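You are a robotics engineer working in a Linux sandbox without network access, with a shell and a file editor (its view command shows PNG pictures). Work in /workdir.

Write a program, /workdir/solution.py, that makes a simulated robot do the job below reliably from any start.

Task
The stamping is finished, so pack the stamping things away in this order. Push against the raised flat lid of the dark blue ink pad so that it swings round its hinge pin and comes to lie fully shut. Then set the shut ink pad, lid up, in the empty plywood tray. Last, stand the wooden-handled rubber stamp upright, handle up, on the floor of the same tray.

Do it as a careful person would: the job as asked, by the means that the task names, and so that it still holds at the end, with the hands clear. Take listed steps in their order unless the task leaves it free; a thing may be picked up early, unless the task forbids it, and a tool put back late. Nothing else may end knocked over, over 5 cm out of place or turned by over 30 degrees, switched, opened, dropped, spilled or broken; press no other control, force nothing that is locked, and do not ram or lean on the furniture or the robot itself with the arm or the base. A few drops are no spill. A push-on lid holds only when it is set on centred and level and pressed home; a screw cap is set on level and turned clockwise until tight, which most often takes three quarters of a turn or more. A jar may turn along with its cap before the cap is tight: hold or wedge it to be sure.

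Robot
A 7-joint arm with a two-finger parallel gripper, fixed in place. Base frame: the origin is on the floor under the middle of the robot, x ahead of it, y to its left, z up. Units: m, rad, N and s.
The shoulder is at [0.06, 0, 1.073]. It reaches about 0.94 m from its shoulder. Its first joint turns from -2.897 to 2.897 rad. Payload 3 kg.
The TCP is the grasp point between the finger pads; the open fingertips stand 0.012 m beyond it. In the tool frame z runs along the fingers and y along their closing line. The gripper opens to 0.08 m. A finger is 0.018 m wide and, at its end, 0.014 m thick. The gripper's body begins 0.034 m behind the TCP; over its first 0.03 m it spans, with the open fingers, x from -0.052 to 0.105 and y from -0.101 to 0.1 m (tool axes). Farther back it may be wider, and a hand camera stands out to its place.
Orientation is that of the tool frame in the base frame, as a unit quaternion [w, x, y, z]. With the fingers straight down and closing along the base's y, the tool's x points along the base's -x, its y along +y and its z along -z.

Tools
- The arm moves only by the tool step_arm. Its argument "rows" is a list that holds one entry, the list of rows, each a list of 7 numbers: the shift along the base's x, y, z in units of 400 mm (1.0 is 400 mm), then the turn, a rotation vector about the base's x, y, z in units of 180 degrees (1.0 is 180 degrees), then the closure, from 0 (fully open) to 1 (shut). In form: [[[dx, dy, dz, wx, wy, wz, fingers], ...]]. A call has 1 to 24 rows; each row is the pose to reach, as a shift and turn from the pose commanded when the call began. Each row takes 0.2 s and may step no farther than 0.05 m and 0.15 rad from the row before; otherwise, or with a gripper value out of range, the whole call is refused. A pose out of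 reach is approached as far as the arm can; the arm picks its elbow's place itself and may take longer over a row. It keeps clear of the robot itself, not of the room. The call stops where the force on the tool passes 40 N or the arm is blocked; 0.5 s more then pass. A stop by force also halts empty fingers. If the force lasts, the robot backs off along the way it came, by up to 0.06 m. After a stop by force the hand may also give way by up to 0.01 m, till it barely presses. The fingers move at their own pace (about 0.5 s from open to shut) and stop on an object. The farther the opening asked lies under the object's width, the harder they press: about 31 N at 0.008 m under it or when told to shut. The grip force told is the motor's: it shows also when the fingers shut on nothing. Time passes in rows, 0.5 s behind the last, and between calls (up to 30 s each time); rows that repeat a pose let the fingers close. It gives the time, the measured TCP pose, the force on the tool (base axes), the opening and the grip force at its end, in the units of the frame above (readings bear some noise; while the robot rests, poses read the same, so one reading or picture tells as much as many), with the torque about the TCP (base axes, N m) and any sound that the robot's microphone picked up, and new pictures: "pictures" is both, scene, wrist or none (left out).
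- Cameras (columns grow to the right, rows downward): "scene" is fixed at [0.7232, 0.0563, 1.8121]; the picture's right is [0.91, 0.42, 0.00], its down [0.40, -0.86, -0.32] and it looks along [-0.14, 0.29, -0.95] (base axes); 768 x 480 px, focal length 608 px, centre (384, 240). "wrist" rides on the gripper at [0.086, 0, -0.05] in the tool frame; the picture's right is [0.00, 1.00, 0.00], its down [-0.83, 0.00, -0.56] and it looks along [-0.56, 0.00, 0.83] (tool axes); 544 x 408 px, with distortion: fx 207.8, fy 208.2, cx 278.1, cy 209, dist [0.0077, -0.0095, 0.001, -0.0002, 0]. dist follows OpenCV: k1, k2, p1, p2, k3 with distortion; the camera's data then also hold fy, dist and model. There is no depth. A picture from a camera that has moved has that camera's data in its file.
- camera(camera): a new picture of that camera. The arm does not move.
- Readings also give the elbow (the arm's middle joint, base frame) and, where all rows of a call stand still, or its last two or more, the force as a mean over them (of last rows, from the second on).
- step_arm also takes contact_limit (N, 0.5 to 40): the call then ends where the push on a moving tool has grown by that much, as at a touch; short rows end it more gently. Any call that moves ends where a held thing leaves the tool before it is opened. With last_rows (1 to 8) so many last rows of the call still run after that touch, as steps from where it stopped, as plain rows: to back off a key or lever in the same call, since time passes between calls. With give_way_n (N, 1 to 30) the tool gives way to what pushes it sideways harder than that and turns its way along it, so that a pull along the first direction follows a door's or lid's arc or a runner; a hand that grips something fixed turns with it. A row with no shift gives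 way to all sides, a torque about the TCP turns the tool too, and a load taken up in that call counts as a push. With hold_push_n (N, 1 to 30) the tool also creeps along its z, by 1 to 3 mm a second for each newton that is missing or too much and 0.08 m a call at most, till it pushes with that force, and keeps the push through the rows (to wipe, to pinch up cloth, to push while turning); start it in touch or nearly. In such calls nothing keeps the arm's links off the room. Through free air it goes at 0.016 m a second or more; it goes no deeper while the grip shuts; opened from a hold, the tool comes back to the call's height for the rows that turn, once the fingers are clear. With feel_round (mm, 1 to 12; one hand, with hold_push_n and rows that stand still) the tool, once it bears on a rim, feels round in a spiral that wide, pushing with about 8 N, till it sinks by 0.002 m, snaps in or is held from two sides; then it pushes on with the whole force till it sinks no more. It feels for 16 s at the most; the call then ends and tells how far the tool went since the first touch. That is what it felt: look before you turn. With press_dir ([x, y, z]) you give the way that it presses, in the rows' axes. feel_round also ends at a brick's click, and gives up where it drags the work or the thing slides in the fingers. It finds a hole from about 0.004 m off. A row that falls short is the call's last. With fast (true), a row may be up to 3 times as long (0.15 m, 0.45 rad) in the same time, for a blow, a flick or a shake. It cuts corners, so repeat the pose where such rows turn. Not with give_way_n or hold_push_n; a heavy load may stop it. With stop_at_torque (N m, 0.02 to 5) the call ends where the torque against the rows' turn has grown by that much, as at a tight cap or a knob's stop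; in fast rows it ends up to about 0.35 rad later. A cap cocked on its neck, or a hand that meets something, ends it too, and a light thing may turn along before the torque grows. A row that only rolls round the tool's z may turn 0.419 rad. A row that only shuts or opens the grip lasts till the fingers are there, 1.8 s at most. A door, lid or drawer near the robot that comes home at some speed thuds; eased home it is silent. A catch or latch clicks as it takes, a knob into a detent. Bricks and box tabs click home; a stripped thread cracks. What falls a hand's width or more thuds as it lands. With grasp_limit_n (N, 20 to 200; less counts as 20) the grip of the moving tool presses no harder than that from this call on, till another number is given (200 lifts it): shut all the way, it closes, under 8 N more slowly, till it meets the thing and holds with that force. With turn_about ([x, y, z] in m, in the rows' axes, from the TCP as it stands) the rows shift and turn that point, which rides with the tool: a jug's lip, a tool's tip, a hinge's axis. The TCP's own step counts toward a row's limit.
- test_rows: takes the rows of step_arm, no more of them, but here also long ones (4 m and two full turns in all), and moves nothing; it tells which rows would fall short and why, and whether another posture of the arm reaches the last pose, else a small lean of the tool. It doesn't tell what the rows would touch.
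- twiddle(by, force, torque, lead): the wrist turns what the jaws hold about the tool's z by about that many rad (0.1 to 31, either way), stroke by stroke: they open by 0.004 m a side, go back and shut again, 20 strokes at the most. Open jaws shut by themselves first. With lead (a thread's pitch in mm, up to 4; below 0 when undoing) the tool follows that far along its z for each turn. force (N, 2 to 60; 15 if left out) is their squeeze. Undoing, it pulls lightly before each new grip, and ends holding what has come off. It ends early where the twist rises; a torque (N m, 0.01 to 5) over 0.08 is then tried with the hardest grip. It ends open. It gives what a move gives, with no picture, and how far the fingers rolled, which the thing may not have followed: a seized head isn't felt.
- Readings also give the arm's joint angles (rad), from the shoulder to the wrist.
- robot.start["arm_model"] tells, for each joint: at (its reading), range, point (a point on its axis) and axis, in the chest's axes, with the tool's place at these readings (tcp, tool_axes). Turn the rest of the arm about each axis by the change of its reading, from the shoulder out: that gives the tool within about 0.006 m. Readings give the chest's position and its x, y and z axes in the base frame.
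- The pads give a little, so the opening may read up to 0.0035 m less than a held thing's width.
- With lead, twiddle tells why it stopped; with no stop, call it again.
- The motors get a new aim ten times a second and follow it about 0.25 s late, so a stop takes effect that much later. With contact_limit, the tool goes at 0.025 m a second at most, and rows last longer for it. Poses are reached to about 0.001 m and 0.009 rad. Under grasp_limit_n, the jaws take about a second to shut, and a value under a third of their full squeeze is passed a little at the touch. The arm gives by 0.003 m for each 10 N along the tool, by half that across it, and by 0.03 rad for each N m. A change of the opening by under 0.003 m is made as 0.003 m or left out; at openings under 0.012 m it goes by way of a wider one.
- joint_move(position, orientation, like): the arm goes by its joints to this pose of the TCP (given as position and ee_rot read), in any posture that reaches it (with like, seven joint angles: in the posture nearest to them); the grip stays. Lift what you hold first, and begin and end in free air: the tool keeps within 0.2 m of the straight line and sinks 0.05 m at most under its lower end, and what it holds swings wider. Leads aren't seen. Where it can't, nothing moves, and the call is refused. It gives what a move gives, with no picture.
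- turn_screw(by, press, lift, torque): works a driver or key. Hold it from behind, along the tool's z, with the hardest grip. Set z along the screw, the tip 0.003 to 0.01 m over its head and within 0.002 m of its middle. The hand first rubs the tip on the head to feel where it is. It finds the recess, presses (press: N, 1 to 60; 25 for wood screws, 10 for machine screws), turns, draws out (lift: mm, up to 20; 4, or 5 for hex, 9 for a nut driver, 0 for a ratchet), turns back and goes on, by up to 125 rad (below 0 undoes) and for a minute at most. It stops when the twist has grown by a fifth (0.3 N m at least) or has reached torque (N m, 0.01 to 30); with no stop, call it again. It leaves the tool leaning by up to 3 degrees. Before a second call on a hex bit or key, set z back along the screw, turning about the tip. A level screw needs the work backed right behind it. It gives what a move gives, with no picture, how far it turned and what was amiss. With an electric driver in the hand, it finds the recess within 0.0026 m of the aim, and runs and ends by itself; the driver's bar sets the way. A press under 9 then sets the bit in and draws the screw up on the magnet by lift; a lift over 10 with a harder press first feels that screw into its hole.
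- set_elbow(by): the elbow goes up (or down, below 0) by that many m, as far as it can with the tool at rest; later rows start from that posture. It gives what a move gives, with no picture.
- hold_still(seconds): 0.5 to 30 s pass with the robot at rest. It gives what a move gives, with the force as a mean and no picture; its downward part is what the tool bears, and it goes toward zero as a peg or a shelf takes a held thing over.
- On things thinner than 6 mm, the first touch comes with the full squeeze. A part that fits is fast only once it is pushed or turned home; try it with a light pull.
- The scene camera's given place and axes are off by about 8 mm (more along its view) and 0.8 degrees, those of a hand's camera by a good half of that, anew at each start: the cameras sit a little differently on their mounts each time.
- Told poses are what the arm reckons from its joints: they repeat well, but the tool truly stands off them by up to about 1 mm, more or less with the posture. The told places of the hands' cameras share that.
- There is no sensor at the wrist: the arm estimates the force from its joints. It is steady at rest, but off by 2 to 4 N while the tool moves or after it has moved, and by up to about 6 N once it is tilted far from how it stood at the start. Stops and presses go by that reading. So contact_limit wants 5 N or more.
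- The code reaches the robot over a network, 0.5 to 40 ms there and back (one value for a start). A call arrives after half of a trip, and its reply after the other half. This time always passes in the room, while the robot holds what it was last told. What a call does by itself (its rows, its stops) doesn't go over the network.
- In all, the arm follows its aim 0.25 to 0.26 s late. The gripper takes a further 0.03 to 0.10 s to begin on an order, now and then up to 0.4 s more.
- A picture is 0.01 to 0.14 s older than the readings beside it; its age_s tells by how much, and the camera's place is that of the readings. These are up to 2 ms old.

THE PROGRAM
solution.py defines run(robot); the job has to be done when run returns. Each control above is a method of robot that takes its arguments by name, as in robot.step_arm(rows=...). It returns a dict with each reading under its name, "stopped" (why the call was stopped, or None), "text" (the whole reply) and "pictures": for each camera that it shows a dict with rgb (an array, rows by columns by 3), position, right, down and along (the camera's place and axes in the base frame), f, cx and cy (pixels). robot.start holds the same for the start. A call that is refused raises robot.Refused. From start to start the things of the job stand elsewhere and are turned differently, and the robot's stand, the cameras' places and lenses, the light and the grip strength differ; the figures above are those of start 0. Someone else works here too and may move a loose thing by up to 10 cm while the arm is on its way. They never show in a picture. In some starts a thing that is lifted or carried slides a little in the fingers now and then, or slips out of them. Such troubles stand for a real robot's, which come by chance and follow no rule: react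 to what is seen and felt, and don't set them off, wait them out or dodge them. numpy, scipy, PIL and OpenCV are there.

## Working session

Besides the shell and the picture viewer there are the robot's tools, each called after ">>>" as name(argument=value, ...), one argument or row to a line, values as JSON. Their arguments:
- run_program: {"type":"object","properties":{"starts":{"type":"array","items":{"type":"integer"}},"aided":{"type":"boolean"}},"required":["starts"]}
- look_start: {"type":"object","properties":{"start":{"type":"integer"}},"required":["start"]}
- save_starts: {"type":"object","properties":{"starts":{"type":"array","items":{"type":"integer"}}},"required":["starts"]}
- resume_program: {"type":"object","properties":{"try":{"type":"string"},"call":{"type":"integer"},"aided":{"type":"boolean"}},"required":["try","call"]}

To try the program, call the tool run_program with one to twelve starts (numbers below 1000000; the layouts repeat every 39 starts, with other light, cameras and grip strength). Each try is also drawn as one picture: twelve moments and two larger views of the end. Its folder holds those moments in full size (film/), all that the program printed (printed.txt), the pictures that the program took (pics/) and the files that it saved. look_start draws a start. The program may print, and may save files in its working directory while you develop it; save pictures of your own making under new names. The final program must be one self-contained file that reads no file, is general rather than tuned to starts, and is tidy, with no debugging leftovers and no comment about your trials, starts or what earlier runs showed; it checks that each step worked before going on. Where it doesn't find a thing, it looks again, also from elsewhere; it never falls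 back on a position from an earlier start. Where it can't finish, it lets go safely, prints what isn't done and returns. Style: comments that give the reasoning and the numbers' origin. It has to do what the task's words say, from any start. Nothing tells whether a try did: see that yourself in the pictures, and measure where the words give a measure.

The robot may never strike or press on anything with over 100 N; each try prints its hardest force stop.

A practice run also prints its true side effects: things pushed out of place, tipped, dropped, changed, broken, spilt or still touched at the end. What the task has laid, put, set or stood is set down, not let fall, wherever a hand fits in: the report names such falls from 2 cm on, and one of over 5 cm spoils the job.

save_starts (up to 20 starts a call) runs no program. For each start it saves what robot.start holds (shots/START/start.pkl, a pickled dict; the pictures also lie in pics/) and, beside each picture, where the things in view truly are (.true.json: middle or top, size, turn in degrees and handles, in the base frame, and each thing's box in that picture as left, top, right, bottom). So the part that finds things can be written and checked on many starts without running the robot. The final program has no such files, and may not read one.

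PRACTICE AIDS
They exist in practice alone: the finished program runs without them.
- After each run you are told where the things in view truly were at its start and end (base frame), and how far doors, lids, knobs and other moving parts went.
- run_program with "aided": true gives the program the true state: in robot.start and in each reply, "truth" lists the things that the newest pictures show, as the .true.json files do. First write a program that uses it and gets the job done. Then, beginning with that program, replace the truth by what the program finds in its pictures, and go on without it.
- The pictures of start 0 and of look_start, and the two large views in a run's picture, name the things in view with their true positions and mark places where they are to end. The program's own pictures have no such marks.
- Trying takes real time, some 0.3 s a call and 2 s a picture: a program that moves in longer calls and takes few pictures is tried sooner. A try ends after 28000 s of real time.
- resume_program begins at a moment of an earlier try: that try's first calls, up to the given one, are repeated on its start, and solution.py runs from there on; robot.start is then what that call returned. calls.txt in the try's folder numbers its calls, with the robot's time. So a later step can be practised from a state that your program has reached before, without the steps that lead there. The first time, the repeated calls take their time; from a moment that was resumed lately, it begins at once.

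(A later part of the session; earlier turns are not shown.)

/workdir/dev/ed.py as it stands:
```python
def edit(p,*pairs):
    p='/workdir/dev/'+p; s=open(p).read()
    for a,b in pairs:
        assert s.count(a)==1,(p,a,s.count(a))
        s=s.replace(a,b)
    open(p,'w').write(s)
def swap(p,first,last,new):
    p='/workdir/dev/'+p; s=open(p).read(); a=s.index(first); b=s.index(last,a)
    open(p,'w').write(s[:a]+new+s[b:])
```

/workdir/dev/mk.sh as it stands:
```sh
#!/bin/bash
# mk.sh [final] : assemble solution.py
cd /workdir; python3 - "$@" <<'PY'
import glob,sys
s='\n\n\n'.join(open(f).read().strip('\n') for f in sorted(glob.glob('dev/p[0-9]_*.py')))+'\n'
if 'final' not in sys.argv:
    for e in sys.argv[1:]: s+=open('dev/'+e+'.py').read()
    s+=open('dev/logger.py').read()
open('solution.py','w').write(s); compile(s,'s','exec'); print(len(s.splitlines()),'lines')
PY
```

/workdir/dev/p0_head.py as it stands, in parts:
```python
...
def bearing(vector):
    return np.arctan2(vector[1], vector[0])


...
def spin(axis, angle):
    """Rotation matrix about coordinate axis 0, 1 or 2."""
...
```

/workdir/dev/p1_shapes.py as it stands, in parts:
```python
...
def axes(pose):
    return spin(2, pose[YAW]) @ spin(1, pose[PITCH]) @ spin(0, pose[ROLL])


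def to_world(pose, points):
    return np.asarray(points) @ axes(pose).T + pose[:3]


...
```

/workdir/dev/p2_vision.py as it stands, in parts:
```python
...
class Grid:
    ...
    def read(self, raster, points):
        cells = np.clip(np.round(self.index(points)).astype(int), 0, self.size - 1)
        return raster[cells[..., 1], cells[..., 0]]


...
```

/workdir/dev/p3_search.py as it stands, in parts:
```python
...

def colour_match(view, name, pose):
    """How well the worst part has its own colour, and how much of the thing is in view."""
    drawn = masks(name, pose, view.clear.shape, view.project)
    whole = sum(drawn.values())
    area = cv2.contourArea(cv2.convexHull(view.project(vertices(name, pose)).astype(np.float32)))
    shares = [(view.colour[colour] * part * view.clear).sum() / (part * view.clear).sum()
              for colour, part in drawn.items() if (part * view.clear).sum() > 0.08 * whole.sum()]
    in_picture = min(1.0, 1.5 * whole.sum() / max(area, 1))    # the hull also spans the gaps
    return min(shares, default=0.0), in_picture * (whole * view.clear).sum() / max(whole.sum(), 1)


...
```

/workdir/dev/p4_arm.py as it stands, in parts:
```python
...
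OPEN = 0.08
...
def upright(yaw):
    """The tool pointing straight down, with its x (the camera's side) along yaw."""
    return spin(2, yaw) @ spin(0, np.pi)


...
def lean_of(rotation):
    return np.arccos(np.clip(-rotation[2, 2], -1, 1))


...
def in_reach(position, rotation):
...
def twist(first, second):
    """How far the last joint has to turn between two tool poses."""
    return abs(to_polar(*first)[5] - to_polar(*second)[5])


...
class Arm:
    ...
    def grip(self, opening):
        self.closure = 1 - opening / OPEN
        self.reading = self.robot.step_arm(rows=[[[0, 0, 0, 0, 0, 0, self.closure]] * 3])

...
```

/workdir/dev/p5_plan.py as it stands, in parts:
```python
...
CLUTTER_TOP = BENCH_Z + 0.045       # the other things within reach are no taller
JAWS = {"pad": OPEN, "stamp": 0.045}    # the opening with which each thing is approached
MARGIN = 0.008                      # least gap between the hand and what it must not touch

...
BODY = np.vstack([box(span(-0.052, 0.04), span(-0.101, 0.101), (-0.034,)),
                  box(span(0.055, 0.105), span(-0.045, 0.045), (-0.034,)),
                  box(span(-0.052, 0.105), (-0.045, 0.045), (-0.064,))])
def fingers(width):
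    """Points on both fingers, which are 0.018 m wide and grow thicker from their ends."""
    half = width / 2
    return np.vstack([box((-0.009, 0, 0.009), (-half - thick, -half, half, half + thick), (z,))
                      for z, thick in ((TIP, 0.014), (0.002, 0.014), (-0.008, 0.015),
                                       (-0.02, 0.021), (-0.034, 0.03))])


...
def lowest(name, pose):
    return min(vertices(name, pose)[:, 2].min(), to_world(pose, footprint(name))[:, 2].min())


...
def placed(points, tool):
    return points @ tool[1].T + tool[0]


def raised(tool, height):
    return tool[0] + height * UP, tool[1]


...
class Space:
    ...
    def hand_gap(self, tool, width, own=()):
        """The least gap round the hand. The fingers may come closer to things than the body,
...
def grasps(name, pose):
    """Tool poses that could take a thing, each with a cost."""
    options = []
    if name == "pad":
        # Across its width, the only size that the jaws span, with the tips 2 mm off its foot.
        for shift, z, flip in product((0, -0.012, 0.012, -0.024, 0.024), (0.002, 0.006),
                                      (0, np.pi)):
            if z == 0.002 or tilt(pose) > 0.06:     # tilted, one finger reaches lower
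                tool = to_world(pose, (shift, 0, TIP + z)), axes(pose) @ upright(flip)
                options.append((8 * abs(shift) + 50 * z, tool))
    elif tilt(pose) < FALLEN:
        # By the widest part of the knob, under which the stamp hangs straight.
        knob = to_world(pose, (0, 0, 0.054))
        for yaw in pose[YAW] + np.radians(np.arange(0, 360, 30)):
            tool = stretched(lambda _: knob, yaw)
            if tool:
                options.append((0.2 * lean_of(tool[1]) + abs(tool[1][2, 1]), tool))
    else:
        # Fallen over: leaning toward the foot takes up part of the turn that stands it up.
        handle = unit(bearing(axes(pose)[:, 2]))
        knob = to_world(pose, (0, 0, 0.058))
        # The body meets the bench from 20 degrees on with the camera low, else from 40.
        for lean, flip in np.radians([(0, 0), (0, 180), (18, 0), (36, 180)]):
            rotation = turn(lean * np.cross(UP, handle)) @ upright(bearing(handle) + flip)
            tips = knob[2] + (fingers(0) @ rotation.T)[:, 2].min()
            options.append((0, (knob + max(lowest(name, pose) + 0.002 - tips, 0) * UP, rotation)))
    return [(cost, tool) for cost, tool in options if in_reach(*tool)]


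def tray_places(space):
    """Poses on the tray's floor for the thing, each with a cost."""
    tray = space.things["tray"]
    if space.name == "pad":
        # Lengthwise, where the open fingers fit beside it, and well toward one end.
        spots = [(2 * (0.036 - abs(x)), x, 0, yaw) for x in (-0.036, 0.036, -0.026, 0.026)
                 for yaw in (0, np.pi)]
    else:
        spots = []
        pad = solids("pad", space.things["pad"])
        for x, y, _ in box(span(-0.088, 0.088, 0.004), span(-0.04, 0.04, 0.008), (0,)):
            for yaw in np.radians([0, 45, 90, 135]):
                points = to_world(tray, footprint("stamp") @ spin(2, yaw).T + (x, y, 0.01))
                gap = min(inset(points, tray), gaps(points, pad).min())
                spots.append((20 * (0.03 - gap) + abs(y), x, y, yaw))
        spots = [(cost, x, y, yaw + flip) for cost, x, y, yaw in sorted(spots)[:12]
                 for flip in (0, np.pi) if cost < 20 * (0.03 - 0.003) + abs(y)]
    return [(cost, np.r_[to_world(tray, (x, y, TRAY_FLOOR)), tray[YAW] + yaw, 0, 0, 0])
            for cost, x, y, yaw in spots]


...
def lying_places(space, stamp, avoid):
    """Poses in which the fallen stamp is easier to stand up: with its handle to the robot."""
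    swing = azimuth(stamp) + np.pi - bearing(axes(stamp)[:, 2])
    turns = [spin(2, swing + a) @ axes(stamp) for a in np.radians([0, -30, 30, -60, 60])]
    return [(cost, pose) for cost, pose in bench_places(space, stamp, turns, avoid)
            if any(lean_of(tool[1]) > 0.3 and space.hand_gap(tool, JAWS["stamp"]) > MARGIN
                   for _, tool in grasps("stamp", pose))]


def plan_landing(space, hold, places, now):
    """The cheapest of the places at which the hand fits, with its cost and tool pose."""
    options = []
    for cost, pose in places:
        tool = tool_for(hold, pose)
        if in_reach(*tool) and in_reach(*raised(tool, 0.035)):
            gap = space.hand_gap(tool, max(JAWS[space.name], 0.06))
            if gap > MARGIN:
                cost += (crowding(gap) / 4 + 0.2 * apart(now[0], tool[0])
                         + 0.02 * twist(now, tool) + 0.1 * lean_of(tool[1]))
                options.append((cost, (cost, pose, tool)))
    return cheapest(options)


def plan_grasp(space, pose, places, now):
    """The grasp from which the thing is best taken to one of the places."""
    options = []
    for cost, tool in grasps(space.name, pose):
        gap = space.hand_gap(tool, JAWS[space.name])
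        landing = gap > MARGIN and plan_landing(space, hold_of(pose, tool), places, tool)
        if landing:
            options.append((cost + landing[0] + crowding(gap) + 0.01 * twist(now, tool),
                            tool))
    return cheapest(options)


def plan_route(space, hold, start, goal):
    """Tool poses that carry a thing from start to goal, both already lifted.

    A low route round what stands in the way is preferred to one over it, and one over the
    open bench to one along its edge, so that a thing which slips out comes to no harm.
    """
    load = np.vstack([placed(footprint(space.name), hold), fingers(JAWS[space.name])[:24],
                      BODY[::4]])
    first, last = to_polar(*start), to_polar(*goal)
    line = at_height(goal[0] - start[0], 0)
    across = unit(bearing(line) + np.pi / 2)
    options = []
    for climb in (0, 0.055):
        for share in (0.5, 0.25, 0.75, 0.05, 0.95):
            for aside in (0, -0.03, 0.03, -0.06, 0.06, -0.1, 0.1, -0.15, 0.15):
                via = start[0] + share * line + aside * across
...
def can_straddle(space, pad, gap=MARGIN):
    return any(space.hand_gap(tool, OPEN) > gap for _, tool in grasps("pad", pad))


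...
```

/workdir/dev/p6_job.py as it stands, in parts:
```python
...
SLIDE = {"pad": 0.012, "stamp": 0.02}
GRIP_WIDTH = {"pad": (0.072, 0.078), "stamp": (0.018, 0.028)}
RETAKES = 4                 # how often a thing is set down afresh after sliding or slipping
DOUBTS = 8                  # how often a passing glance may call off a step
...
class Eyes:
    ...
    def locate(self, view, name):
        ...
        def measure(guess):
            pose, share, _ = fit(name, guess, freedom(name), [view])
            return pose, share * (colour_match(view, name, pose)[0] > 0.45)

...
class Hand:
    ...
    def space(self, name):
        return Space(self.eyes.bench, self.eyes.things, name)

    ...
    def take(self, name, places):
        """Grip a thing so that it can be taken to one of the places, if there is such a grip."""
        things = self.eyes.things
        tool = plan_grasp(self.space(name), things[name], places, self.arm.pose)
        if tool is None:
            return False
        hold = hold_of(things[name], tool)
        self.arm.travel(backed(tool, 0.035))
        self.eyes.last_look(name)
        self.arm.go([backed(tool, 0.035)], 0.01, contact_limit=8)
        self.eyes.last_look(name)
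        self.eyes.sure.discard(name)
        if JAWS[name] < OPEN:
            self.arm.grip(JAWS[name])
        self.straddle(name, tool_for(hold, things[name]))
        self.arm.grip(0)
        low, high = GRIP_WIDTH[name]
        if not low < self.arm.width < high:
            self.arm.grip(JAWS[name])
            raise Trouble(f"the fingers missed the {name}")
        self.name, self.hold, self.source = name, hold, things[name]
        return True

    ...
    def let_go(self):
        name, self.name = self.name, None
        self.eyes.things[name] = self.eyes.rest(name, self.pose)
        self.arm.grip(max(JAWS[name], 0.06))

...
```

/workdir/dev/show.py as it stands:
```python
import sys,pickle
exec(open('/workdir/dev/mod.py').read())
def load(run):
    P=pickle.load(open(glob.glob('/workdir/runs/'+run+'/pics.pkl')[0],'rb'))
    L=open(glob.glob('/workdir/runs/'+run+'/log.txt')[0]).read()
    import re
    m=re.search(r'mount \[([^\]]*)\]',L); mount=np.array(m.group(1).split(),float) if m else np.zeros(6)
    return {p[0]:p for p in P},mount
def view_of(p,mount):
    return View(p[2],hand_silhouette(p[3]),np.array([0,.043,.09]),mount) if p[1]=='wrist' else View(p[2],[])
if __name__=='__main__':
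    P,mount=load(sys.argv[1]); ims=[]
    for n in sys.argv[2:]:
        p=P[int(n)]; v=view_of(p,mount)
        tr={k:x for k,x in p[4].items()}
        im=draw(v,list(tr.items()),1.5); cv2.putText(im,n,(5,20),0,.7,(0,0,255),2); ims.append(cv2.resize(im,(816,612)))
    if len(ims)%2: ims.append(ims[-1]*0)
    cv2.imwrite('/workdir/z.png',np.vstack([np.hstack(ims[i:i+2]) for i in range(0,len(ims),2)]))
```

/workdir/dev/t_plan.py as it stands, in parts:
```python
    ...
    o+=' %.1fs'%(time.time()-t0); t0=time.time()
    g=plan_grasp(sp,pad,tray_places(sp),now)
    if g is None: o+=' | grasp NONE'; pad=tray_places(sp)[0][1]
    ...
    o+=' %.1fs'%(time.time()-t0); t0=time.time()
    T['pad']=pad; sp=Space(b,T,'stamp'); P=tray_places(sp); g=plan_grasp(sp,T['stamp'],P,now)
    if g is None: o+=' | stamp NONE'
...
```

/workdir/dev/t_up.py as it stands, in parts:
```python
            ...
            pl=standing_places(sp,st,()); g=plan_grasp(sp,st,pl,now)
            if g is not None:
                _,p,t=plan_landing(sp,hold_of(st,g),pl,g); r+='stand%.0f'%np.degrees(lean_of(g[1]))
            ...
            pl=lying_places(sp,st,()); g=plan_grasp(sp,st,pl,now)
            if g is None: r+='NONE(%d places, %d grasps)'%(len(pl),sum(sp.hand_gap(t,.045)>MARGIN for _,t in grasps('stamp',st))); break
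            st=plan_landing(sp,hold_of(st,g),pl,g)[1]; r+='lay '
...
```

```bash
cd /workdir && python3 - <<'E'
exec(open('dev/ed.py').read())
edit('p5_plan.py',
('JAWS = {"pad": OPEN, "stamp": 0.045}    # the opening with which each thing is approached',
 'RELEASE = {"pad": OPEN, "stamp": 0.06}  # the opening with which each thing is let go'),
('"""Tool poses that could take a thing, each with a cost."""','"""Ways to take a thing, each as a cost, a tool pose and the opening of the jaws."""'),
("options.append((8 * abs(shift) + 50 * z, tool))","options.append((8 * abs(shift) + 50 * z, tool, OPEN))"),
("options.append((0.2 * lean_of(tool[1]) + abs(tool[1][2, 1]), tool))","options.append((0.2 * lean_of(tool[1]) + abs(tool[1][2, 1]), tool, 0.045))"),
("""            if any(lean_of(tool[1]) > 0.3 and space.hand_gap(tool, JAWS["stamp"]) > MARGIN
                   for _, tool in grasps("stamp", pose))]""",
"""            if any(lean_of(tool[1]) > 0.3 and space.hand_gap(tool, opening) > MARGIN
                   for _, tool, opening in grasps("stamp", pose))]"""),
("space.hand_gap(tool, max(JAWS[space.name], 0.06))","space.hand_gap(tool, RELEASE[space.name])"),
('"""The grasp from which the thing is best taken to one of the places."""','"""The tool pose and opening with which the thing is best taken to one of the places."""'),
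("""    for cost, tool in grasps(space.name, pose):
        gap = space.hand_gap(tool, JAWS[space.name])""","""    for cost, tool, opening in grasps(space.name, pose):
        gap = space.hand_gap(tool, opening)"""),
("""0.01 * twist(now, tool),
                            tool))""","""0.01 * twist(now, tool),
                            (tool, opening)))"""),
("fingers(JAWS[space.name])[:24],\n                      BODY[::4]])","fingers(GRIP_WIDTH[space.name][1])[:24],\n                      BODY[::4]])"),
("for _, tool in grasps(\"pad\", pad))","for _, tool, _ in grasps(\"pad\", pad))"),
('MARGIN = 0.008  ','GRIP_WIDTH = {"pad": (0.072, 0.078), "stamp": (0.008, 0.028)}    # read while it is held\nMARGIN = 0.008  '),
)
swap('p5_plan.py',"        # Fallen over: leaning toward","def tray_places",'''        # Fallen over. Leaning along the handle takes up part of the turn that stands it up;
        # the body meets the bench from 20 degrees on with the camera low, else from 40.
        ways = [(0.058, 0.038, lean, flip) for lean, flip in ((0, 0), (0, 180), (18, 0), (36, 180))]
        if abs(axes(pose)[2, 1]) > 0.7:     # in a tight spot, there is still room at its neck
            ways += [(0.03, 0.023, 0, flip) for flip in (0, 180)]
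        handle = bearing(axes(pose)[:, 2])
        for height, opening, lean, flip in ways:
            rotation = spin(2, handle) @ spin(1, np.radians(lean)) @ upright(np.radians(flip))
            point = to_world(pose, (0, 0, height))
            tips = placed(fingers(0), (point, rotation))[:, 2].min()
            tool = raised((point, rotation), max(lowest(name, pose) + 0.002 - tips, 0))
            options.append((-5 * opening, tool, opening))
    return [option for option in options if in_reach(*option[1])]


''')
edit('p6_job.py',
('GRIP_WIDTH = {"pad": (0.072, 0.078), "stamp": (0.018, 0.028)}\n',''),
("""        tool = plan_grasp(self.space(name), things[name], places, self.arm.pose)
        if tool is None:
            return False
""","""        grasp = plan_grasp(self.space(name), things[name], places, self.arm.pose)
        if grasp is None:
            return False
        tool, opening = grasp
"""),
("""        if JAWS[name] < OPEN:
            self.arm.grip(JAWS[name])""","""        if opening < OPEN:
            self.arm.grip(opening)"""),
("""            self.arm.grip(JAWS[name])
            raise""","""            self.arm.grip(opening)
            raise"""),
("self.arm.grip(max(JAWS[name], 0.06))","self.arm.grip(RELEASE[name])"),
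)
E
sed -i 's/if g is not None:$/if g is not None:\n                g=g[0]/; s/st=plan_landing(sp,hold_of(st,g),pl,g)\[1\]; r+=.lay ./st=plan_landing(sp,hold_of(st,g[0]),pl,g[0])[1]; r+="lay%.0f "%(g[1]*1e3)/; s/sum(sp.hand_gap(t,.045)>MARGIN for _,t in/sum(sp.hand_gap(t,o)>MARGIN for _,t,o in/' dev/t_up.py
sed -i "s/g=plan_grasp(sp,pad,tray_places(sp),now)/g=plan_grasp(sp,pad,tray_places(sp),now); g=g and g[0]/; s/g=plan_grasp(sp,T\['stamp'\],P,now)/g=plan_grasp(sp,T['stamp'],P,now); g=g and g[0]/" dev/t_plan.py
(python3 dev/t_up.py 1 > /tmp/up.txt 2>&1 &) ; python3 dev/t_plan.py | cut -c1-150; cat /tmp/up.txt
```

```text
 0 r0.83 push lean45 rho   2 al  0 3.4s | slide 0.07 0.2s | grasp   0 place -36 climb 36 via 0.49/0.47 0.2s | st lean 0 [61. -4.] 0.5s
 1 r0.71 push lean 0 rho -43 al -0 0.2s 0.0s | grasp   0 place  36 climb 36 via 0.47/0.36 0.2s | st lean 0 [-61.   4.] 0.5s
 2 r0.84 push lean18 rho -54 al-37 2.9s | slide 0.09 0.4s | grasp   0 place  36 climb 36 via 0.38/0.36 0.2s | st lean 0 [-61.  -4.] 0.5s
 3 r0.79 push lean12 rho -41 al-20 2.0s | slide 0.03 0.2s | grasp   0 place -36 climb 36 via 0.77/0.71 0.4s | st lean 0 [61.  4.] 0.6s
 4 r0.59 push lean 0 rho -58 al -0 0.1s 0.0s | grasp   0 place  36 climb 36 via 0.54/0.54 0.3s | st lean 0 [-61.  -4.] 0.5s
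 5 r0.61 push lean 0 rho  83 al  0 0.2s 0.0s | grasp   0 place -36 climb 36 via 0.26/0.26 0.2s | st lean 0 [61. -4.] 0.4s
 6 r0.72 push lean 0 rho  89 al  0 0.1s 0.0s | grasp   0 place  36 climb 36 via 0.59/0.51 0.3s | st lean 0 [-61.  -4.] 0.4s
 7 r0.73 push lean 3 rho  18 al  0 0.1s 0.0s | grasp   0 place  36 climb 36 via 0.69/0.62 0.3s | st lean 0 [-61.   4.] 0.5s
 8 r0.87 push lean15 rho  81 al-39 2.4s | slide 0.11 0.4s | grasp   0 place  36 climb 36 via 0.52/0.48 0.3s | st lean 0 [-61.  -4.] 0.5s
 9 r0.80 push lean21 rho  35 al -0 2.1s | slide 0.04 0.2s | grasp   0 place -36 climb 36 via 0.53/0.51 0.3s | st lean 0 [61. -4.] 0.6s
10 r0.82 push lean12 rho -73 al -1 2.1s | slide 0.08 0.2s | grasp   0 place  36 climb 36 via 0.44/0.44 0.3s | st lean 0 [-65.  -4.] 0.6s
11 r0.74 push lean 0 rho -81 al -0 0.2s 0.0s | grasp   0 place -36 climb 36 via 0.57/0.57 0.3s | st lean 0 [61. -4.] 0.5s
12 r0.67 push lean 0 rho -34 al -0 0.2s 0.0s | grasp   0 place -36 climb 36 via 0.53/0.48 0.3s | st lean 0 [61.  4.] 0.5s
13 r0.80 push lean27 rho -13 al  0 2.5s | slide 0.04 0.2s | grasp   0 place -36 climb 36 via 0.53/0.53 0.3s | st lean 0 [61. -4.] 0.6s
14 r0.68 push lean 0 rho  26 al  0 0.1s 0.0s | grasp   0 place  36 climb 36 via 0.47/0.42 0.2s | st lean 0 [-61.   4.] 0.5s
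15 r0.85 push lean 9 rho  93 al-38 2.3s | slide 0.12 0.3s | grasp   0 place  36 climb 36 via 0.49/0.49 0.3s | st lean 0 [-65.  -4.] 0.5s
16 r0.74 push lean 6 rho   7 al  0 0.2s 0.0s | grasp   0 place  36 climb 36 via 0.53/0.48 0.3s | st lean 0 [-61.  -4.] 0.5s
17 r0.74 push lean 0 rho  60 al -0 0.1s 0.0s | grasp   0 place -36 climb 36 via 0.25/0.24 0.2s | st lean 0 [61. -4.] 0.5s
18 r0.71 push lean 0 rho -93 al  0 0.1s 0.0s | grasp   0 place -36 climb 36 via 0.61/0.61 0.3s | st lean 0 [61. -4.] 0.5s
19 r0.81 push lean24 rho -26 al-20 2.8s | slide 0.05 0.3s | grasp   0 place -36 climb 36 via 0.73/0.70 0.4s | st lean 0 [61.  4.] 0.6s
20 r0.71 push lean 0 rho  19 al  0 0.2s 0.0s | grasp   0 place  36 climb 36 via 0.74/0.65 0.3s | st lean 0 [-61.   4.] 0.6s
21 r0.65 push lean 0 rho -82 al  0 0.2s 0.0s | grasp   0 place -36 climb 36 via 0.50/0.48 0.3s | st lean 0 [61. -4.] 0.5s
22 r0.81 push lean 6 rho  84 al -1 0.2s | slide 0.05 0.3s | grasp   0 place  36 climb 36 via 0.59/0.58 0.3s | st lean 0 [-61.   4.] 0.5s
23 r0.73 push lean 0 rho -42 al  0 0.2s 0.0s | grasp   0 place  36 climb 36 via 0.53/0.49 0.3s | st lean 0 [-61.  -4.] 0.5s
24 r0.70 push lean 0 rho -71 al  0 0.2s 0.0s | grasp   0 place  36 climb 36 via 0.80/0.79 0.4s | st lean 0 [-61.   4.] 0.6s
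25 r0.83 push lean 9 rho -68 al-36 2.4s | slide 0.07 0.4s | grasp   0 place -36 climb 36 via 0.27/0.27 0.2s | st lean 6 [65. -4.] 0.5s
26 r0.85 push lean 9 rho -81 al-37 2.2s | slide 0.09 0.3s | grasp   0 place -36 climb 36 via 0.65/0.56 0.3s | st lean 0 [61. -4.] 0.5s
27 r0.85 push lean12 rho  88 al-22 2.2s | slide 0.09 0.2s | grasp   0 place -36 climb 36 via 0.32/0.32 0.2s | st lean 0 [65. -4.] 0.5s
28 r0.70 push NONE 1.5s 0.0s | grasp NONE 0.0s | st lean 0 [61.  4.] 0.5s
29 r0.80 push lean15 rho-131 al-20 2.3s | slide 0.04 0.2s | grasp   0 place  36 climb 36 via 0.34/0.28 0.2s | st lean 0 [-61.  -4.] 0.5s
30 r0.58 push lean 0 rho -49 al -0 0.2s 0.0s | grasp   0 place -36 climb 36 via 0.40/0.38 0.3s | st lean 0 [61. -4.] 0.6s
31 r0.62 push lean 0 rho  12 al  0 0.2s 0.0s | grasp   0 place  36 climb 36 via 0.39/0.39 0.2s | st lean 0 [-61.  -4.] 0.6s
32 r0.67 push lean 0 rho  39 al  0 0.2s 0.0s | grasp   0 place -36 climb 36 via 0.49/0.47 0.3s | st lean 0 [61. -4.] 0.5s
33 r0.86 push lean21 rho  86 al-38 2.9s | slide 0.10 0.3s | grasp   0 place  36 climb 36 via 0.52/0.40 0.2s | st lean 0 [-61.   4.] 0.5s
34 r0.72 push lean 0 rho  -9 al -0 0.2s 0.0s | grasp   0 place  36 climb 36 via 0.69/0.68 0.4s | st lean 0 [-61.  -4.] 0.5s
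35 r0.74 push lean 6 rho-161 al  0 0.2s 0.0s | grasp NONE 0.0s | st lean 0 [61.  4.] 0.6s
36 r0.72 push lean 0 rho -76 al -0 0.2s 0.0s | grasp   0 place  36 climb 36 via 0.50/0.44 0.2s | st lean 0 [-61.   4.] 0.5s
37 r0.76 push lean12 rho -14 al -0 1.9s 0.0s | grasp   0 place  36 climb 36 via 0.42/0.41 0.3s | st lean 3 [-61.   4.] 0.5s
38 r0.69 push lean 0 rho  27 al  0 0.2s 0.0s | grasp   0 place  36 climb 36 via 0.69/0.69 0.4s | st lean 0 [-61.  -4.] 0.6s
```

```bash
cd /workdir && sleep 45; cat /tmp/up.txt; cat dev/t_fp.py; cat dev/t_scene.py
```

```text
('bench', 'NONE(58 places, 0 grasps)') 1
('bench', 'NONE(69 places, 0 grasps)') 1
('bench', 'lay23 stand18') 5
('bench', 'lay23 stand36') 2
('bench', 'lay38 stand18') 13
('bench', 'lay38 stand36') 6
('bench', 'stand18') 35
('bench', 'stand36') 15
('end', 'NONE(67 places, 0 grasps)') 1
('end', 'NONE(72 places, 0 grasps)') 1
('end', 'lay38 stand18') 9
('end', 'lay38 stand36') 4
('end', 'stand18') 16
('end', 'stand36') 8
('in', 'NONE(57 places, 0 grasps)') 1
('in', 'NONE(62 places, 0 grasps)') 2
('in', 'NONE(64 places, 0 grasps)') 1
('in', 'NONE(70 places, 0 grasps)') 1
('in', 'NONE(71 places, 0 grasps)') 1
('in', 'lay23 stand18') 18
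('in', 'lay23 stand36') 2
('in', 'lay38 stand18') 5
('in', 'lay38 stand36') 2
('in', 'stand18') 6
('near', 'NONE(37 places, 0 grasps)') 1
('near', 'NONE(55 places, 0 grasps)') 1
('near', 'NONE(58 places, 0 grasps)') 1
('near', 'NONE(60 places, 0 grasps)') 1
('near', 'NONE(63 places, 0 grasps)') 1
('near', 'NONE(64 places, 0 grasps)') 1
('near', 'NONE(70 places, 0 grasps)') 1
('near', 'lay23 stand18') 3
('near', 'lay23 stand36') 1
('near', 'lay38 stand18') 6
('near', 'lay38 stand36') 2
('near', 'stand18') 15
('near', 'stand36') 5
126.26615715026855
exec(open('/workdir/dev/show.py').read().split("if __name__")[0])
import json
# false positives with the stamp hidden, and upright taken for fallen
for i in range(40):
    s=pickle.load(open(f'shots/{i}/start.pkl','rb')); T=truepose(json.load(open(f'shots/{i}/pics/000_scene.true.json'))['things'])
    v=View(s['pictures']['scene'],arm_silhouette(s,s['arm_model'])); b=Bench(); b.add_outline(v)
    v.hide(to_world(T['stamp'],box((-.04,.04),(-.04,.04),(-.01,.09))))
    p=detect(v,'stamp',SHOULDER,1.0,b)
    if p is not None: print(i,'FP',p,fit('stamp',p,freedom('stamp'),[v],(2,))[1],colour_match(v,'stamp',p))
n=0
for d in sorted(glob.glob('runs/009_*')):
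    P,m=load(d[5:]); b=Bench(); b.add_outline(View([p for p in P.values() if p[1]=='scene'][0][2],[]))
    for k in sorted(P)[:22]:
        p=P[k]
        if p[1]!='wrist' or 'stamp' not in p[4] or p[4]['stamp'][4] or p[3]['width']<.079: continue
        v=view_of(p,m); t=p[4]['stamp']; r=detect(v,'stamp',v.position,.3,b); n+=1
        if r is not None and (apart(r,t)>.02 or tilt(r)>.1): print(d[-3:],k,r,'off %.3f'%apart(r,t),fit('stamp',r,freedom('stamp'),[v],(2,))[1],colour_match(v,'stamp',r))
print(n)
exec(open('/workdir/dev/mod.py').read())
import json,time
ims=[]
for i in map(int,sys.argv[1:]) if sys.argv[1:] else range(40):
    s=pickle.load(open(f'shots/{i}/start.pkl','rb')); T=truepose(json.load(open(f'shots/{i}/pics/000_scene.true.json'))['things'])
    t0=time.time()
    v=View(s['pictures']['scene'],arm_silhouette(s,s['arm_model'])); b=Bench(); b.add_outline(v)
    found={};o=''
    for n in('pad','stamp','tray'):
        p=detect(v,n,SHOULDER,1.1,b)
        if p is None: o+=' %s NONE'%n; continue
        found[n]=p; d=p-T[n]; dy=wrap(d[3]) if n=='pad' else wrap(2*d[3])/2
        o+=' | %s %3.0f %3.0f y%3.0f %s q%.2f %.2f %.2f'%(n,d[0]*1e3,d[1]*1e3,np.degrees(dy),'l%.0f'%np.degrees(p[6]) if n=='pad' else 'LYING' if tilt(p)>.1 else '',fit(n,p,freedom(n),[v],(2,))[1],*colour_match(v,n,p))
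    b.add_clutter(v,found)
    print(i,o,'%.1fs'%(time.time()-t0))
    im=draw(v,found.items())
    for lev,col in((b.depth(b.grid.points)>0,(0,0,255)),(b.busy>.5,(255,0,255))):
        for c in cv2.findContours(lev.astype(np.uint8),cv2.RETR_LIST,cv2.CHAIN_APPROX_SIMPLE)[0]:
            P=np.c_[b.grid.corner+c[:,0]*b.grid.cell,np.full(len(c),BENCH_Z)]; cv2.polylines(im,[v.project(P).astype(np.int32)],True,col,2)
    cv2.putText(im,str(i),(10,30),0,1,(0,0,255),2); ims.append(cv2.resize(im,(384,240),interpolation=cv2.INTER_AREA))
while len(ims)%5: ims.append(ims[0]*0)
cv2.imwrite('z.png',np.vstack([np.hstack(ims[k:k+5]) for k in range(0,len(ims),5)]))
```

```bash
cd /workdir && python3 - <<'E'
exec(open('dev/ed.py').read())
edit('p3_search.py',
('''def colour_match(view, name, pose):
    """How well the worst part has its own colour, and how much of the thing is in view."""
''','''def colour_match(view, name, pose, ignore=None):
    """How well the worst part has its own colour, and how much of the thing is in view."""
'''),
('''              for colour, part in drawn.items() if (part * view.clear).sum() > 0.08 * whole.sum()]''',
'''              for colour, part in drawn.items()
              if colour != ignore and (part * view.clear).sum() > 0.08 * whole.sum()]'''))
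edit('p6_job.py',
('''            return pose, share * (colour_match(view, name, pose)[0] > 0.45)''',
'''            # Seen from the side, much of the stamp's block is its white label.
            return pose, share * (colour_match(view, name, pose, ignore="ochre")[0] > 0.45)'''))
E
sed -i 's/^DROP_PAD,DROP_STAMP,SHOVES=.*/DROP_PAD,DROP_STAMP,SHOVES=0,1,2/' dev/inj.py; dev/mk.sh inj; cat dev/sum.py
```

```text
1809 lines
import sys,glob,re
for d in sorted(glob.glob('/workdir/runs/%s_*'%sys.argv[1].zfill(3))):
    L=open(d+'/log.txt').read().splitlines()
    steps=[]
    for l in L:
        if re.match(r'> (shut_lid|pack_|make_room|stand_up|push_off|put)',l): steps.append(l[2:].strip())
        elif l.startswith('! ') and (not steps or steps[-1]!='!'+l.split(': ',1)[1][:40]): steps.append('!'+l.split(': ',1)[1][:40])
        elif 'ASKEW' in l: steps.append('ASKEW')
        elif l.startswith('  survey'): steps.append('survey')
        elif 'Error' in l: steps.append(l)
    m=[l for l in L if l.startswith('  mount')]
    print(d.split('_')[-1],L[-1],'|',', '.join(steps),'|',m[0].split('E')[-1] if m and 'E[' in m[0] else '')
```

>>> run_program(
  starts=[106,111,112,114,115,116],
  aided=true,
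)

```text
start 106: the program ran to its end; ended at 368 s after 273 calls; force stops 0; side effects: rubber stamp was let fall 4 cm into its place; picture: runs/012_start106/film.png
truly, at the start (base frame, m): lid of the ink pad middle [0.382, 0.66, 0.806], turned to 105.0 degrees (shut 0.0, open 180.0); ink pad middle [0.391, 0.613, 0.767], turned 11.0 degrees; plywood tray top [0.023, 0.596, 0.765], turned -131.0 degrees; rubber stamp middle [0.404, 0.536, 0.795], turned 8.0 degrees
truly, at the end (base frame, m): lid of the ink pad middle [0.047, 0.625, 0.781], turned to -0.0 degrees (shut 0.0, open 180.0); ink pad middle [0.047, 0.625, 0.772], turned 49.0 degrees; plywood tray top [0.023, 0.596, 0.765], turned -131.0 degrees; rubber stamp middle [0.086, 0.513, 0.803], turned 132.0 degrees; plywood tray middle [0.023, 0.596, 0.771], turned -131.0 degrees
truly, parts that move: lid of the ink pad turns from 0 (shut) to 180 (open) degrees: 105 at the start, -0 to 105.2 on the way, -0 at the end; switch of the buffer turns from -12 (shut) to 12 (open) degrees: -12 at the start, -12 to -12 on the way, -12 at the end; wheels of the buffer turns from 0 (shut) to 360 (open) degrees: 0 at the start, 0 to 0 on the way, 0 at the end
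Trouble: the stamp slipped out of the fingers.
Trouble: the lid has come ajar in the fingers.
Trouble: the stamp slipped out of the fingers.
Trouble: the arm fell short.
Trouble: the arm fell short.
Trouble: the arm fell short.
Trouble: the arm fell short.
Trouble: the arm fell short.
Trouble: the arm fell short.
Trouble: the arm fell short.
Trouble: the arm fell short.
Trouble: the arm fell short.
Trouble: the arm fell short.
Trouble: the arm fell short.
Trouble: the arm fell short.
Trouble: the arm fell short.
Not done: stand the stamp in the tray.

start 111: the program ran to its end; ended at 281 s after 179 calls; force stops 0; side effects: none; picture: runs/012_start111/film.png
truly, at the start (base frame, m): lid of the ink pad middle [0.555, 0.73, 0.806], turned to 105.0 degrees (shut 0.0, open 180.0); ink pad middle [0.582, 0.689, 0.767], turned 33.0 degrees; plywood tray top [0.093, 0.638, 0.765], turned -34.0 degrees; rubber stamp middle [0.319, 0.63, 0.795], turned 15.0 degrees; plywood tray middle [0.093, 0.638, 0.771], turned -34.0 degrees; pat of beeswax middle [0.127, 0.869, 0.769], turned -35.0 degrees
truly, at the end (base frame, m): lid of the ink pad middle [0.123, 0.619, 0.781], turned to -0.0 degrees (shut 0.0, open 180.0); ink pad middle [0.123, 0.618, 0.772], turned 146.0 degrees; plywood tray top [0.093, 0.638, 0.765], turned -34.0 degrees; rubber stamp middle [0.046, 0.676, 0.8], turned -124.0 degrees; plywood tray middle [0.093, 0.638, 0.771], turned -34.0 degrees; pat of beeswax middle [0.127, 0.869, 0.769], turned -35.0 degrees; oblong dish middle [0.045, 0.878, 0.769], turned 2.0 degrees; paper towel middle [0.015, 0.915, 0.76], its own corners [[-0.235, 0.775, 0.761], [0.265, 0.775, 0.762], [0.265, 1.055, 0.763], [-0.235, 1.055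, 0.76]], 100% lying open; lid middle [0.325, 0.935, 0.78], turned 12.0 degrees
truly, parts that move: lid of the ink pad turns from 0 (shut) to 180 (open) degrees: 105 at the start, -0 to 105 on the way, -0 at the end; switch of the buffer turns from -12 (shut) to 12 (open) degrees: -12 at the start, -12 to -12 on the way, -12 at the end; wheels of the buffer turns from 0 (shut) to 360 (open) degrees: 0 at the start, 0 to 0 on the way, 0 at the end; right eye shield of the buffer turns from 0 (shut) to 95 (open) degrees: -0 at the start, -0 to -0 on the way, -0 at the end; left eye shield of the buffer turns from 0 (shut) to 95 (open) degrees: -0 at the start, -0 to -0 on the way, -0 at the end
Trouble: the lid has come ajar in the fingers.
Trouble: something is no longer where it was.
Trouble: the stamp slipped out of the fingers.
Packed away.

start 112: the program ran to its end; ended at 190 s after 130 calls; force stops 0; side effects: none; picture: runs/012_start112/film.png
truly, at the start (base frame, m): lid of the ink pad middle [0.824, 0.027, 0.806], turned to 105.0 degrees (shut 0.0, open 180.0); ink pad middle [0.777, 0.018, 0.767], turned -79.0 degrees; plywood tray top [0.364, 0.6, 0.765], turned -36.0 degrees; rubber stamp middle [0.645, 0.332, 0.795], turned -83.0 degrees
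truly, at the end (base frame, m): lid of the ink pad middle [0.396, 0.581, 0.781], turned to -0.0 degrees (shut 0.0, open 180.0); ink pad middle [0.396, 0.581, 0.772], turned -35.0 degrees; plywood tray top [0.364, 0.601, 0.765], turned -36.0 degrees; rubber stamp middle [0.316, 0.639, 0.8], turned -125.0 degrees; plywood tray middle [0.364, 0.601, 0.771], turned -36.0 degrees; padauk pipe bowl middle [0.586, 0.634, 0.776], turned -130.0 degrees; bloodwood pipe stem middle [0.454, 0.789, 0.794], turned 18.0 degrees; rubber ring middle [0.466, 0.778, 0.785]; bloodwood pipe bowl middle [0.454, 0.789, 0.778], turned 18.0 degrees; oblong dish middle [0.617, 0.625, 0.769], turned -43.0 degrees; walnut pipe stem middle [0.515, 0.817, 0.795], turned 10.0 degrees; rubber ring middle [0.525, 0.804, 0.785]; paper towel middle [0.622, 0.672, 0.76], its own corners [[0.346, 0.75, 0.761], [0.7, 0.396, 0.762], [0.898, 0.594, 0.763], [0.544, 0.948, 0.76]], 100% lying open; blue polishing cloth middle [0.636, 0.678, 0.773], its own corners [[0.601, 0.671, 0.767], [0.642, 0.645, 0.77], [0.667, 0.684, 0.765], [0.629, 0.713, 0.768]], 94% lying open; walnut pipe bowl middle [0.515, 0.817, 0.779], turned 10.0 degrees; padauk pipe stem middle [0.657, 0.618, 0.776], turned 131.0 degrees
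truly, parts that move: lid of the ink pad turns from 0 (shut) to 180 (open) degrees: 105 at the start, -0 to 105.1 on the way, -0 at the end; left eye shield of the buffer turns from 0 (shut) to 95 (open) degrees: -0 at the start, -0 to -0 on the way, -0 at the end; switch of the buffer turns from -12 (shut) to 12 (open) degrees: -12 at the start, -12 to -12 on the way, -12 at the end; right eye shield of the buffer turns from 0 (shut) to 95 (open) degrees: -0 at the start, -0 to -0 on the way, -0 at the end; wheels of the buffer turns from 0 (shut) to 360 (open) degrees: 0 at the start, 0 to 0 on the way, 0 at the end
Trouble: something is no longer where it was.
Trouble: something is no longer where it was.
Trouble: the stamp slipped out of the fingers.
Packed away.

start 114: the program ran to its end; ended at 295 s after 196 calls; force stops 0; side effects: none; picture: runs/012_start114/film.png
truly, at the start (base frame, m): lid of the ink pad middle [0.755, 0.278, 0.806], turned to 105.0 degrees (shut 0.0, open 180.0); ink pad middle [0.739, 0.232, 0.767], turned -20.0 degrees; plywood tray top [0.336, 0.495, 0.765], turned -35.0 degrees; rubber stamp middle [0.665, 0.323, 0.795], turned 160.0 degrees; plywood tray middle [0.336, 0.495, 0.771], turned -35.0 degrees; padauk pipe bowl middle [0.621, 0.598, 0.776], turned -130.0 degrees
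truly, at the end (base frame, m): lid of the ink pad middle [0.368, 0.476, 0.781], turned to -0.0 degrees (shut 0.0, open 180.0); ink pad middle [0.368, 0.476, 0.772], turned -35.0 degrees; plywood tray top [0.338, 0.497, 0.765], turned -35.0 degrees; rubber stamp middle [0.291, 0.536, 0.8], turned -125.0 degrees; plywood tray middle [0.338, 0.497, 0.771], turned -35.0 degrees; padauk pipe bowl middle [0.621, 0.598, 0.776], turned -130.0 degrees; bloodwood pipe stem middle [0.489, 0.754, 0.794], turned 18.0 degrees; rubber ring middle [0.502, 0.743, 0.785]; bloodwood pipe bowl middle [0.489, 0.754, 0.778], turned 18.0 degrees; oblong dish middle [0.653, 0.589, 0.769], turned -43.0 degrees; paper towel middle [0.657, 0.637, 0.76], its own corners [[0.382, 0.714, 0.761], [0.735, 0.361, 0.762], [0.933, 0.559, 0.763], [0.58, 0.912, 0.76]], 100% lying open; padauk pipe stem middle [0.693, 0.582, 0.776], turned 131.0 degrees; pat of beeswax middle [0.704, 0.525, 0.769], turned -80.0 degrees; walnut pipe stem middle [0.55, 0.781, 0.795], turned 10.0 degrees; rubber ring middle [0.56, 0.769, 0.785]; blue polishing cloth middle [0.671, 0.643, 0.773], its own corners [[0.636, 0.636, 0.767], [0.678, 0.61, 0.77], [0.703, 0.649, 0.765], [0.664, 0.678, 0.768]], 94% lying open
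truly, parts that move: lid of the ink pad turns from 0 (shut) to 180 (open) degrees: 105 at the start, -0 to 105.1 on the way, -0 at the end; switch of the buffer turns from -12 (shut) to 12 (open) degrees: -12 at the start, -12 to -12 on the way, -12 at the end; wheels of the buffer turns from 0 (shut) to 360 (open) degrees: 0 at the start, 0 to 0 on the way, 0 at the end
Trouble: the lid has come ajar in the fingers.
Trouble: something is no longer where it was.
Trouble: stopped in row 5: the held thing left the tool; the commanded pose is now the measured one.
Trouble: the stamp slipped out of the fingers.
Trouble: the stamp met something on its way down.
Packed away.

start 115: the program ran to its end; ended at 205 s after 154 calls; force stops 0; side effects: stamp tipped; picture: runs/012_start115/film.png
truly, at the start (base frame, m): lid of the ink pad middle [0.512, 0.668, 0.806], turned to 105.0 degrees (shut 0.0, open 180.0); ink pad middle [0.495, 0.623, 0.767], turned -20.0 degrees; plywood tray top [0.047, 0.614, 0.765], turned 18.0 degrees; rubber stamp middle [0.333, 0.757, 0.795], turned -136.0 degrees; plywood tray middle [0.047, 0.614, 0.771], turned 18.0 degrees
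truly, at the end (base frame, m): lid of the ink pad middle [0.08, 0.625, 0.781], turned to -0.0 degrees (shut 0.0, open 180.0); ink pad middle [0.08, 0.625, 0.772], turned 18.0 degrees; plywood tray top [0.047, 0.614, 0.765], turned 18.0 degrees; rubber stamp middle [0.287, 0.794, 0.773], turned -130.0 degrees; plywood tray middle [0.047, 0.614, 0.771], turned 18.0 degrees; padauk pipe bowl middle [0.067, 0.913, 0.776], turned -85.0 degrees; oblong dish middle [0.095, 0.928, 0.769], turned 2.0 degrees; pat of beeswax middle [0.177, 0.919, 0.769], turned -35.0 degrees; padauk pipe stem middle [0.128, 0.952, 0.776], turned 176.0 degrees; paper towel middle [0.065, 0.965, 0.76], its own corners [[-0.185, 0.825, 0.761], [0.315, 0.825, 0.762], [0.315, 1.105, 0.763], [-0.185, 1.105, 0.76]], 100% lying open; blue polishing cloth middle [0.07, 0.98, 0.773], its own corners [[0.051, 0.949, 0.767], [0.098, 0.96, 0.77], [0.089, 1.006, 0.765], [0.041, 0.999, 0.768]], 94% lying open; bloodwood pipe stem middle [-0.137, 0.929, 0.794], turned 63.0 degrees; bloodwood pipe bowl middle [-0.137, 0.929, 0.778], turned 63.0 degrees
truly, parts that move: lid of the ink pad turns from 0 (shut) to 180 (open) degrees: 105 at the start, -0 to 105 on the way, -0 at the end; switch of the buffer turns from -12 (shut) to 12 (open) degrees: -12 at the start, -12 to -12 on the way, -12 at the end; wheels of the buffer turns from 0 (shut) to 360 (open) degrees: 0 at the start, 0 to 0 on the way, 0 at the end
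Trouble: the stamp slipped out of the fingers.
Trouble: the fallen stamp cannot be gripped.
Trouble: the fallen stamp cannot be gripped.
Trouble: the fallen stamp cannot be gripped.
Trouble: the fallen stamp cannot be gripped.
Trouble: the fallen stamp cannot be gripped.
Trouble: the fallen stamp cannot be gripped.
Trouble: the fallen stamp cannot be gripped.
Trouble: the fallen stamp cannot be gripped.
Trouble: the fallen stamp cannot be gripped.
Trouble: the fallen stamp cannot be gripped.
Trouble: the fallen stamp cannot be gripped.
Trouble: the fallen stamp cannot be gripped.
Trouble: the fallen stamp cannot be gripped.
Trouble: the fallen stamp cannot be gripped.
Trouble: the fallen stamp cannot be gripped.
Not done: stand the stamp in the tray.

start 116: the program ran to its end; ended at 236 s after 197 calls; force stops 0; side effects: stamp tipped; picture: runs/012_start116/film.png
truly, at the start (base frame, m): lid of the ink pad middle [0.765, 0.195, 0.806], turned to 105.0 degrees (shut 0.0, open 180.0); ink pad middle [0.718, 0.206, 0.767], turned -103.0 degrees; plywood tray top [0.165, 0.622, 0.765], turned 54.0 degrees; rubber stamp middle [0.529, 0.345, 0.795], turned -124.0 degrees
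truly, at the end (base frame, m): lid of the ink pad middle [0.189, 0.652, 0.781], turned to -0.0 degrees (shut 0.0, open 180.0); ink pad middle [0.189, 0.652, 0.772], turned -127.0 degrees; plywood tray top [0.164, 0.622, 0.765], turned 54.0 degrees; rubber stamp middle [0.103, 0.581, 0.786], turned 166.0 degrees; plywood tray middle [0.164, 0.622, 0.771], turned 54.0 degrees; bloodwood pipe stem middle [0.348, 0.825, 0.794], turned 18.0 degrees; bloodwood pipe bowl middle [0.348, 0.825, 0.778], turned 18.0 degrees; walnut pipe stem middle [0.409, 0.852, 0.795], turned 10.0 degrees; padauk pipe bowl middle [0.48, 0.669, 0.776], turned -130.0 degrees; walnut pipe bowl middle [0.409, 0.852, 0.779], turned 10.0 degrees; order list middle [0.38, 0.901, 0.761], its own corners [[0.206, 0.868, 0.76], [0.369, 0.725, 0.761], [0.553, 0.935, 0.76], [0.391, 1.077, 0.76]], 100% lying open; oblong dish middle [0.511, 0.66, 0.769], turned -43.0 degrees; maple pipe stem middle [0.453, 0.87, 0.794], turned 17.0 degrees; paper towel middle [0.516, 0.707, 0.76], its own corners [[0.24, 0.785, 0.761], [0.594, 0.432, 0.762], [0.792, 0.63, 0.763], [0.438, 0.983, 0.76]], 100% lying open; maple pipe bowl middle [0.453, 0.87, 0.778], turned 17.0 degrees; blue polishing cloth middle [0.53, 0.714, 0.773], its own corners [[0.495, 0.706, 0.767], [0.536, 0.68, 0.77], [0.561, 0.719, 0.765], [0.523, 0.749, 0.768]], 94% lying open
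truly, parts that move: lid of the ink pad turns from 0 (shut) to 180 (open) degrees: 105 at the start, -0 to 105 on the way, -0 at the end; switch of the buffer turns from -12 (shut) to 12 (open) degrees: -12 at the start, -12 to -12 on the way, -12 at the end; left eye shield of the buffer turns from 0 (shut) to 95 (open) degrees: -0 at the start, -0 to -0 on the way, -0 at the end; wheels of the buffer turns from 0 (shut) to 360 (open) degrees: 0 at the start, 0 to 0 on the way, 0 at the end
Trouble: something is no longer where it was.
Trouble: the stamp slipped out of the fingers.
Trouble: cannot get a good look at the stamp.
Trouble: the fallen stamp cannot be gripped.
Trouble: the fallen stamp cannot be gripped.
Trouble: the fallen stamp cannot be gripped.
Trouble: the fallen stamp cannot be gripped.
Trouble: the fallen stamp cannot be gripped.
Trouble: the fallen stamp cannot be gripped.
Trouble: the fallen stamp cannot be gripped.
Trouble: the fallen stamp cannot be gripped.
Trouble: the fallen stamp cannot be gripped.
Trouble: the fallen stamp cannot be gripped.
Trouble: the fallen stamp cannot be gripped.
Trouble: the fallen stamp cannot be gripped.
Trouble: the fallen stamp cannot be gripped.
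Not done: stand the stamp in the tray.
```

```bash
cd /workdir && python3 dev/sum.py 12 | cut -c1-420; grep -n "INJECT drop" runs/012_start106/log.txt; awk '/INJECT drop/{f=1} f' runs/012_start106/log.txt | grep -v "     fit" | cut -c1-170 | sed -n 1,14p; echo ...; grep -n -m1 -B22 "fell short" runs/012_start106/log.txt | grep -v "     fit"| cut -c1-170
```

```text
start106 END calls 273 real 696 | survey, shut_lid, make_room, put, !the stamp slipped out of the fingers, shut_lid, survey, shut_lid, pack_pad, !the lid has come ajar in the fingers, put, shut_lid, pack_pad, shut_lid, pack_stamp, stand_up, put, pack_stamp, !the stamp slipped out of the fingers, !the arm fell short, survey, !the arm fell short | [-0.6 -0.3 0.0 y-0.3 L105.0]
start111 END calls 179 real 532 | survey, shut_lid, pack_pad, pack_pad, !the lid has come ajar in the fingers, put, shut_lid, pack_pad, shut_lid, !something is no longer where it was, shut_lid, pack_stamp, !the stamp slipped out of the fingers, pack_stamp, stand_up, put, pack_stamp, stand_up, put, pack_stamp | [-0.4 2.0 0.0 y0.3 L105.0]
start112 END calls 130 real 345 | survey, shut_lid, pack_pad, !something is no longer where it was, pack_pad, shut_lid, pack_stamp, !something is no longer where it was, pack_stamp, !the stamp slipped out of the fingers, survey, ASKEW, ASKEW, pack_stamp | [1.2 1.1 0.0 y0.1 L105.0]
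start114 END calls 196 real 529 | survey, shut_lid, shut_lid, pack_pad, !the lid has come ajar in the fingers, put, shut_lid, pack_pad, !something is no longer where it was, pack_pad, shut_lid, pack_stamp, !stopped in row 5: the held thing left th, put, !the stamp slipped out of the fingers, ASKEW, pack_stamp, stand_up, put, !the stamp met something on its way down, put, pack_stamp, stand_up, put, pack_stamp | [1.6 -
start115 END calls 154 real 384 | survey, shut_lid, pack_pad, shut_lid, pack_stamp, !the stamp slipped out of the fingers, pack_stamp, stand_up, !the fallen stamp cannot be gripped, pack_stamp, stand_up, !the fallen stamp cannot be gripped, pack_stamp, stand_up, !the fallen stamp cannot be gripped, pack_stamp, stand_up, !the fallen stamp cannot be gripped, pack_stamp, stand_up, !the fallen stamp cannot be gripped, pa
start116 END calls 197 real 456 | survey, shut_lid, pack_pad, shut_lid, pack_stamp, !something is no longer where it was, pack_stamp, !the stamp slipped out of the fingers, survey, survey, survey, survey, !cannot get a good look at the stamp, survey, survey, ASKEW, pack_stamp, stand_up, !the fallen stamp cannot be gripped, pack_stamp, stand_up, !the fallen stamp cannot be gripped, pack_stamp, stand_up, !the fallen st
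251:INJECT drop stamp gap -0.002
INJECT drop stamp gap -0.002
   #151 t231.5 step n3 p[0.0515 0.5323 0.9004] lean0 rho-2.36 q-0.18,-2.39 F[ 0.9  1.8 -0.5] w0.0360  
! pack_stamp: the stamp slipped out of the fingers
> empty
> look tray
   #152 t232.6 step n3 p[0.0229 0.5965 0.9301] lean0 rho-2.35 q-0.18,-2.41 F[2.8 1.2 0.2] w0.0799  
  obs#153 tray(0.023 0.596 0.760 y49 t0) E[-0.0 0.3 0.0 y-0.0] unsure: stamp pad
> look stamp
   #154 t234.0 step n3 p[0.0515 0.5317 0.8999] lean0 rho-2.35 q-0.19,-2.40 F[0.2 3.  1.5] w0.0799  
  obs#155 stamp(0.052 0.532 0.760 y136 t0) E[-34.3 19.3 -8.0 y3.9 T26] unsure: stamp pad
   #157 t240.3 step n14 p[-0.2882  0.3876  1.0246] lean0 rho-0.10 q1.66,0.23 F[0.5 2.4 0.5] w0.0799  
! survey: the arm fell short
! look: the arm fell short
> empty
...
247-   #147 t222.4 step n3 p[0.4311 0.5447 0.8142] lean0 rho-2.72 q-0.29,-2.89 F[1.4 1.2 1.2] w0.0241  
248-   #148 t223.9 step n4 p[0.4309 0.5444 0.8592] lean0 rho-2.72 q-0.29,-2.87 F[0.6 1.  0.8] w0.0241  
249-   #149 t226.8 step n12 p[0.2537 0.5572 0.8585] lean0 rho-2.56 q-0.25,-2.68 F[2.3 2.8 0.8] w0.0241  
250-   #150 t230.3 step n15 p[0.0514 0.5325 0.8588] lean0 rho-2.36 q-0.18,-2.42 F[2.7 2.2 0.4] w0.0360  
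251-INJECT drop stamp gap -0.002
252-   #151 t231.5 step n3 p[0.0515 0.5323 0.9004] lean0 rho-2.36 q-0.18,-2.39 F[ 0.9  1.8 -0.5] w0.0360  
253-! pack_stamp: the stamp slipped out of the fingers
254-> empty
255-> look tray
256-   #152 t232.6 step n3 p[0.0229 0.5965 0.9301] lean0 rho-2.35 q-0.18,-2.41 F[2.8 1.2 0.2] w0.0799  
260-  obs#153 tray(0.023 0.596 0.760 y49 t0) E[-0.0 0.3 0.0 y-0.0] unsure: stamp pad
261-> look stamp
262-   #154 t234.0 step n3 p[0.0515 0.5317 0.8999] lean0 rho-2.35 q-0.19,-2.40 F[0.2 3.  1.5] w0.0799  
267-  obs#155 stamp(0.052 0.532 0.760 y136 t0) E[-34.3 19.3 -8.0 y3.9 T26] unsure: stamp pad
268-   #157 t240.3 step n14 p[-0.2882  0.3876  1.0246] lean0 rho-0.10 q1.66,0.23 F[0.5 2.4 0.5] w0.0799  
269:! survey: the arm fell short
```

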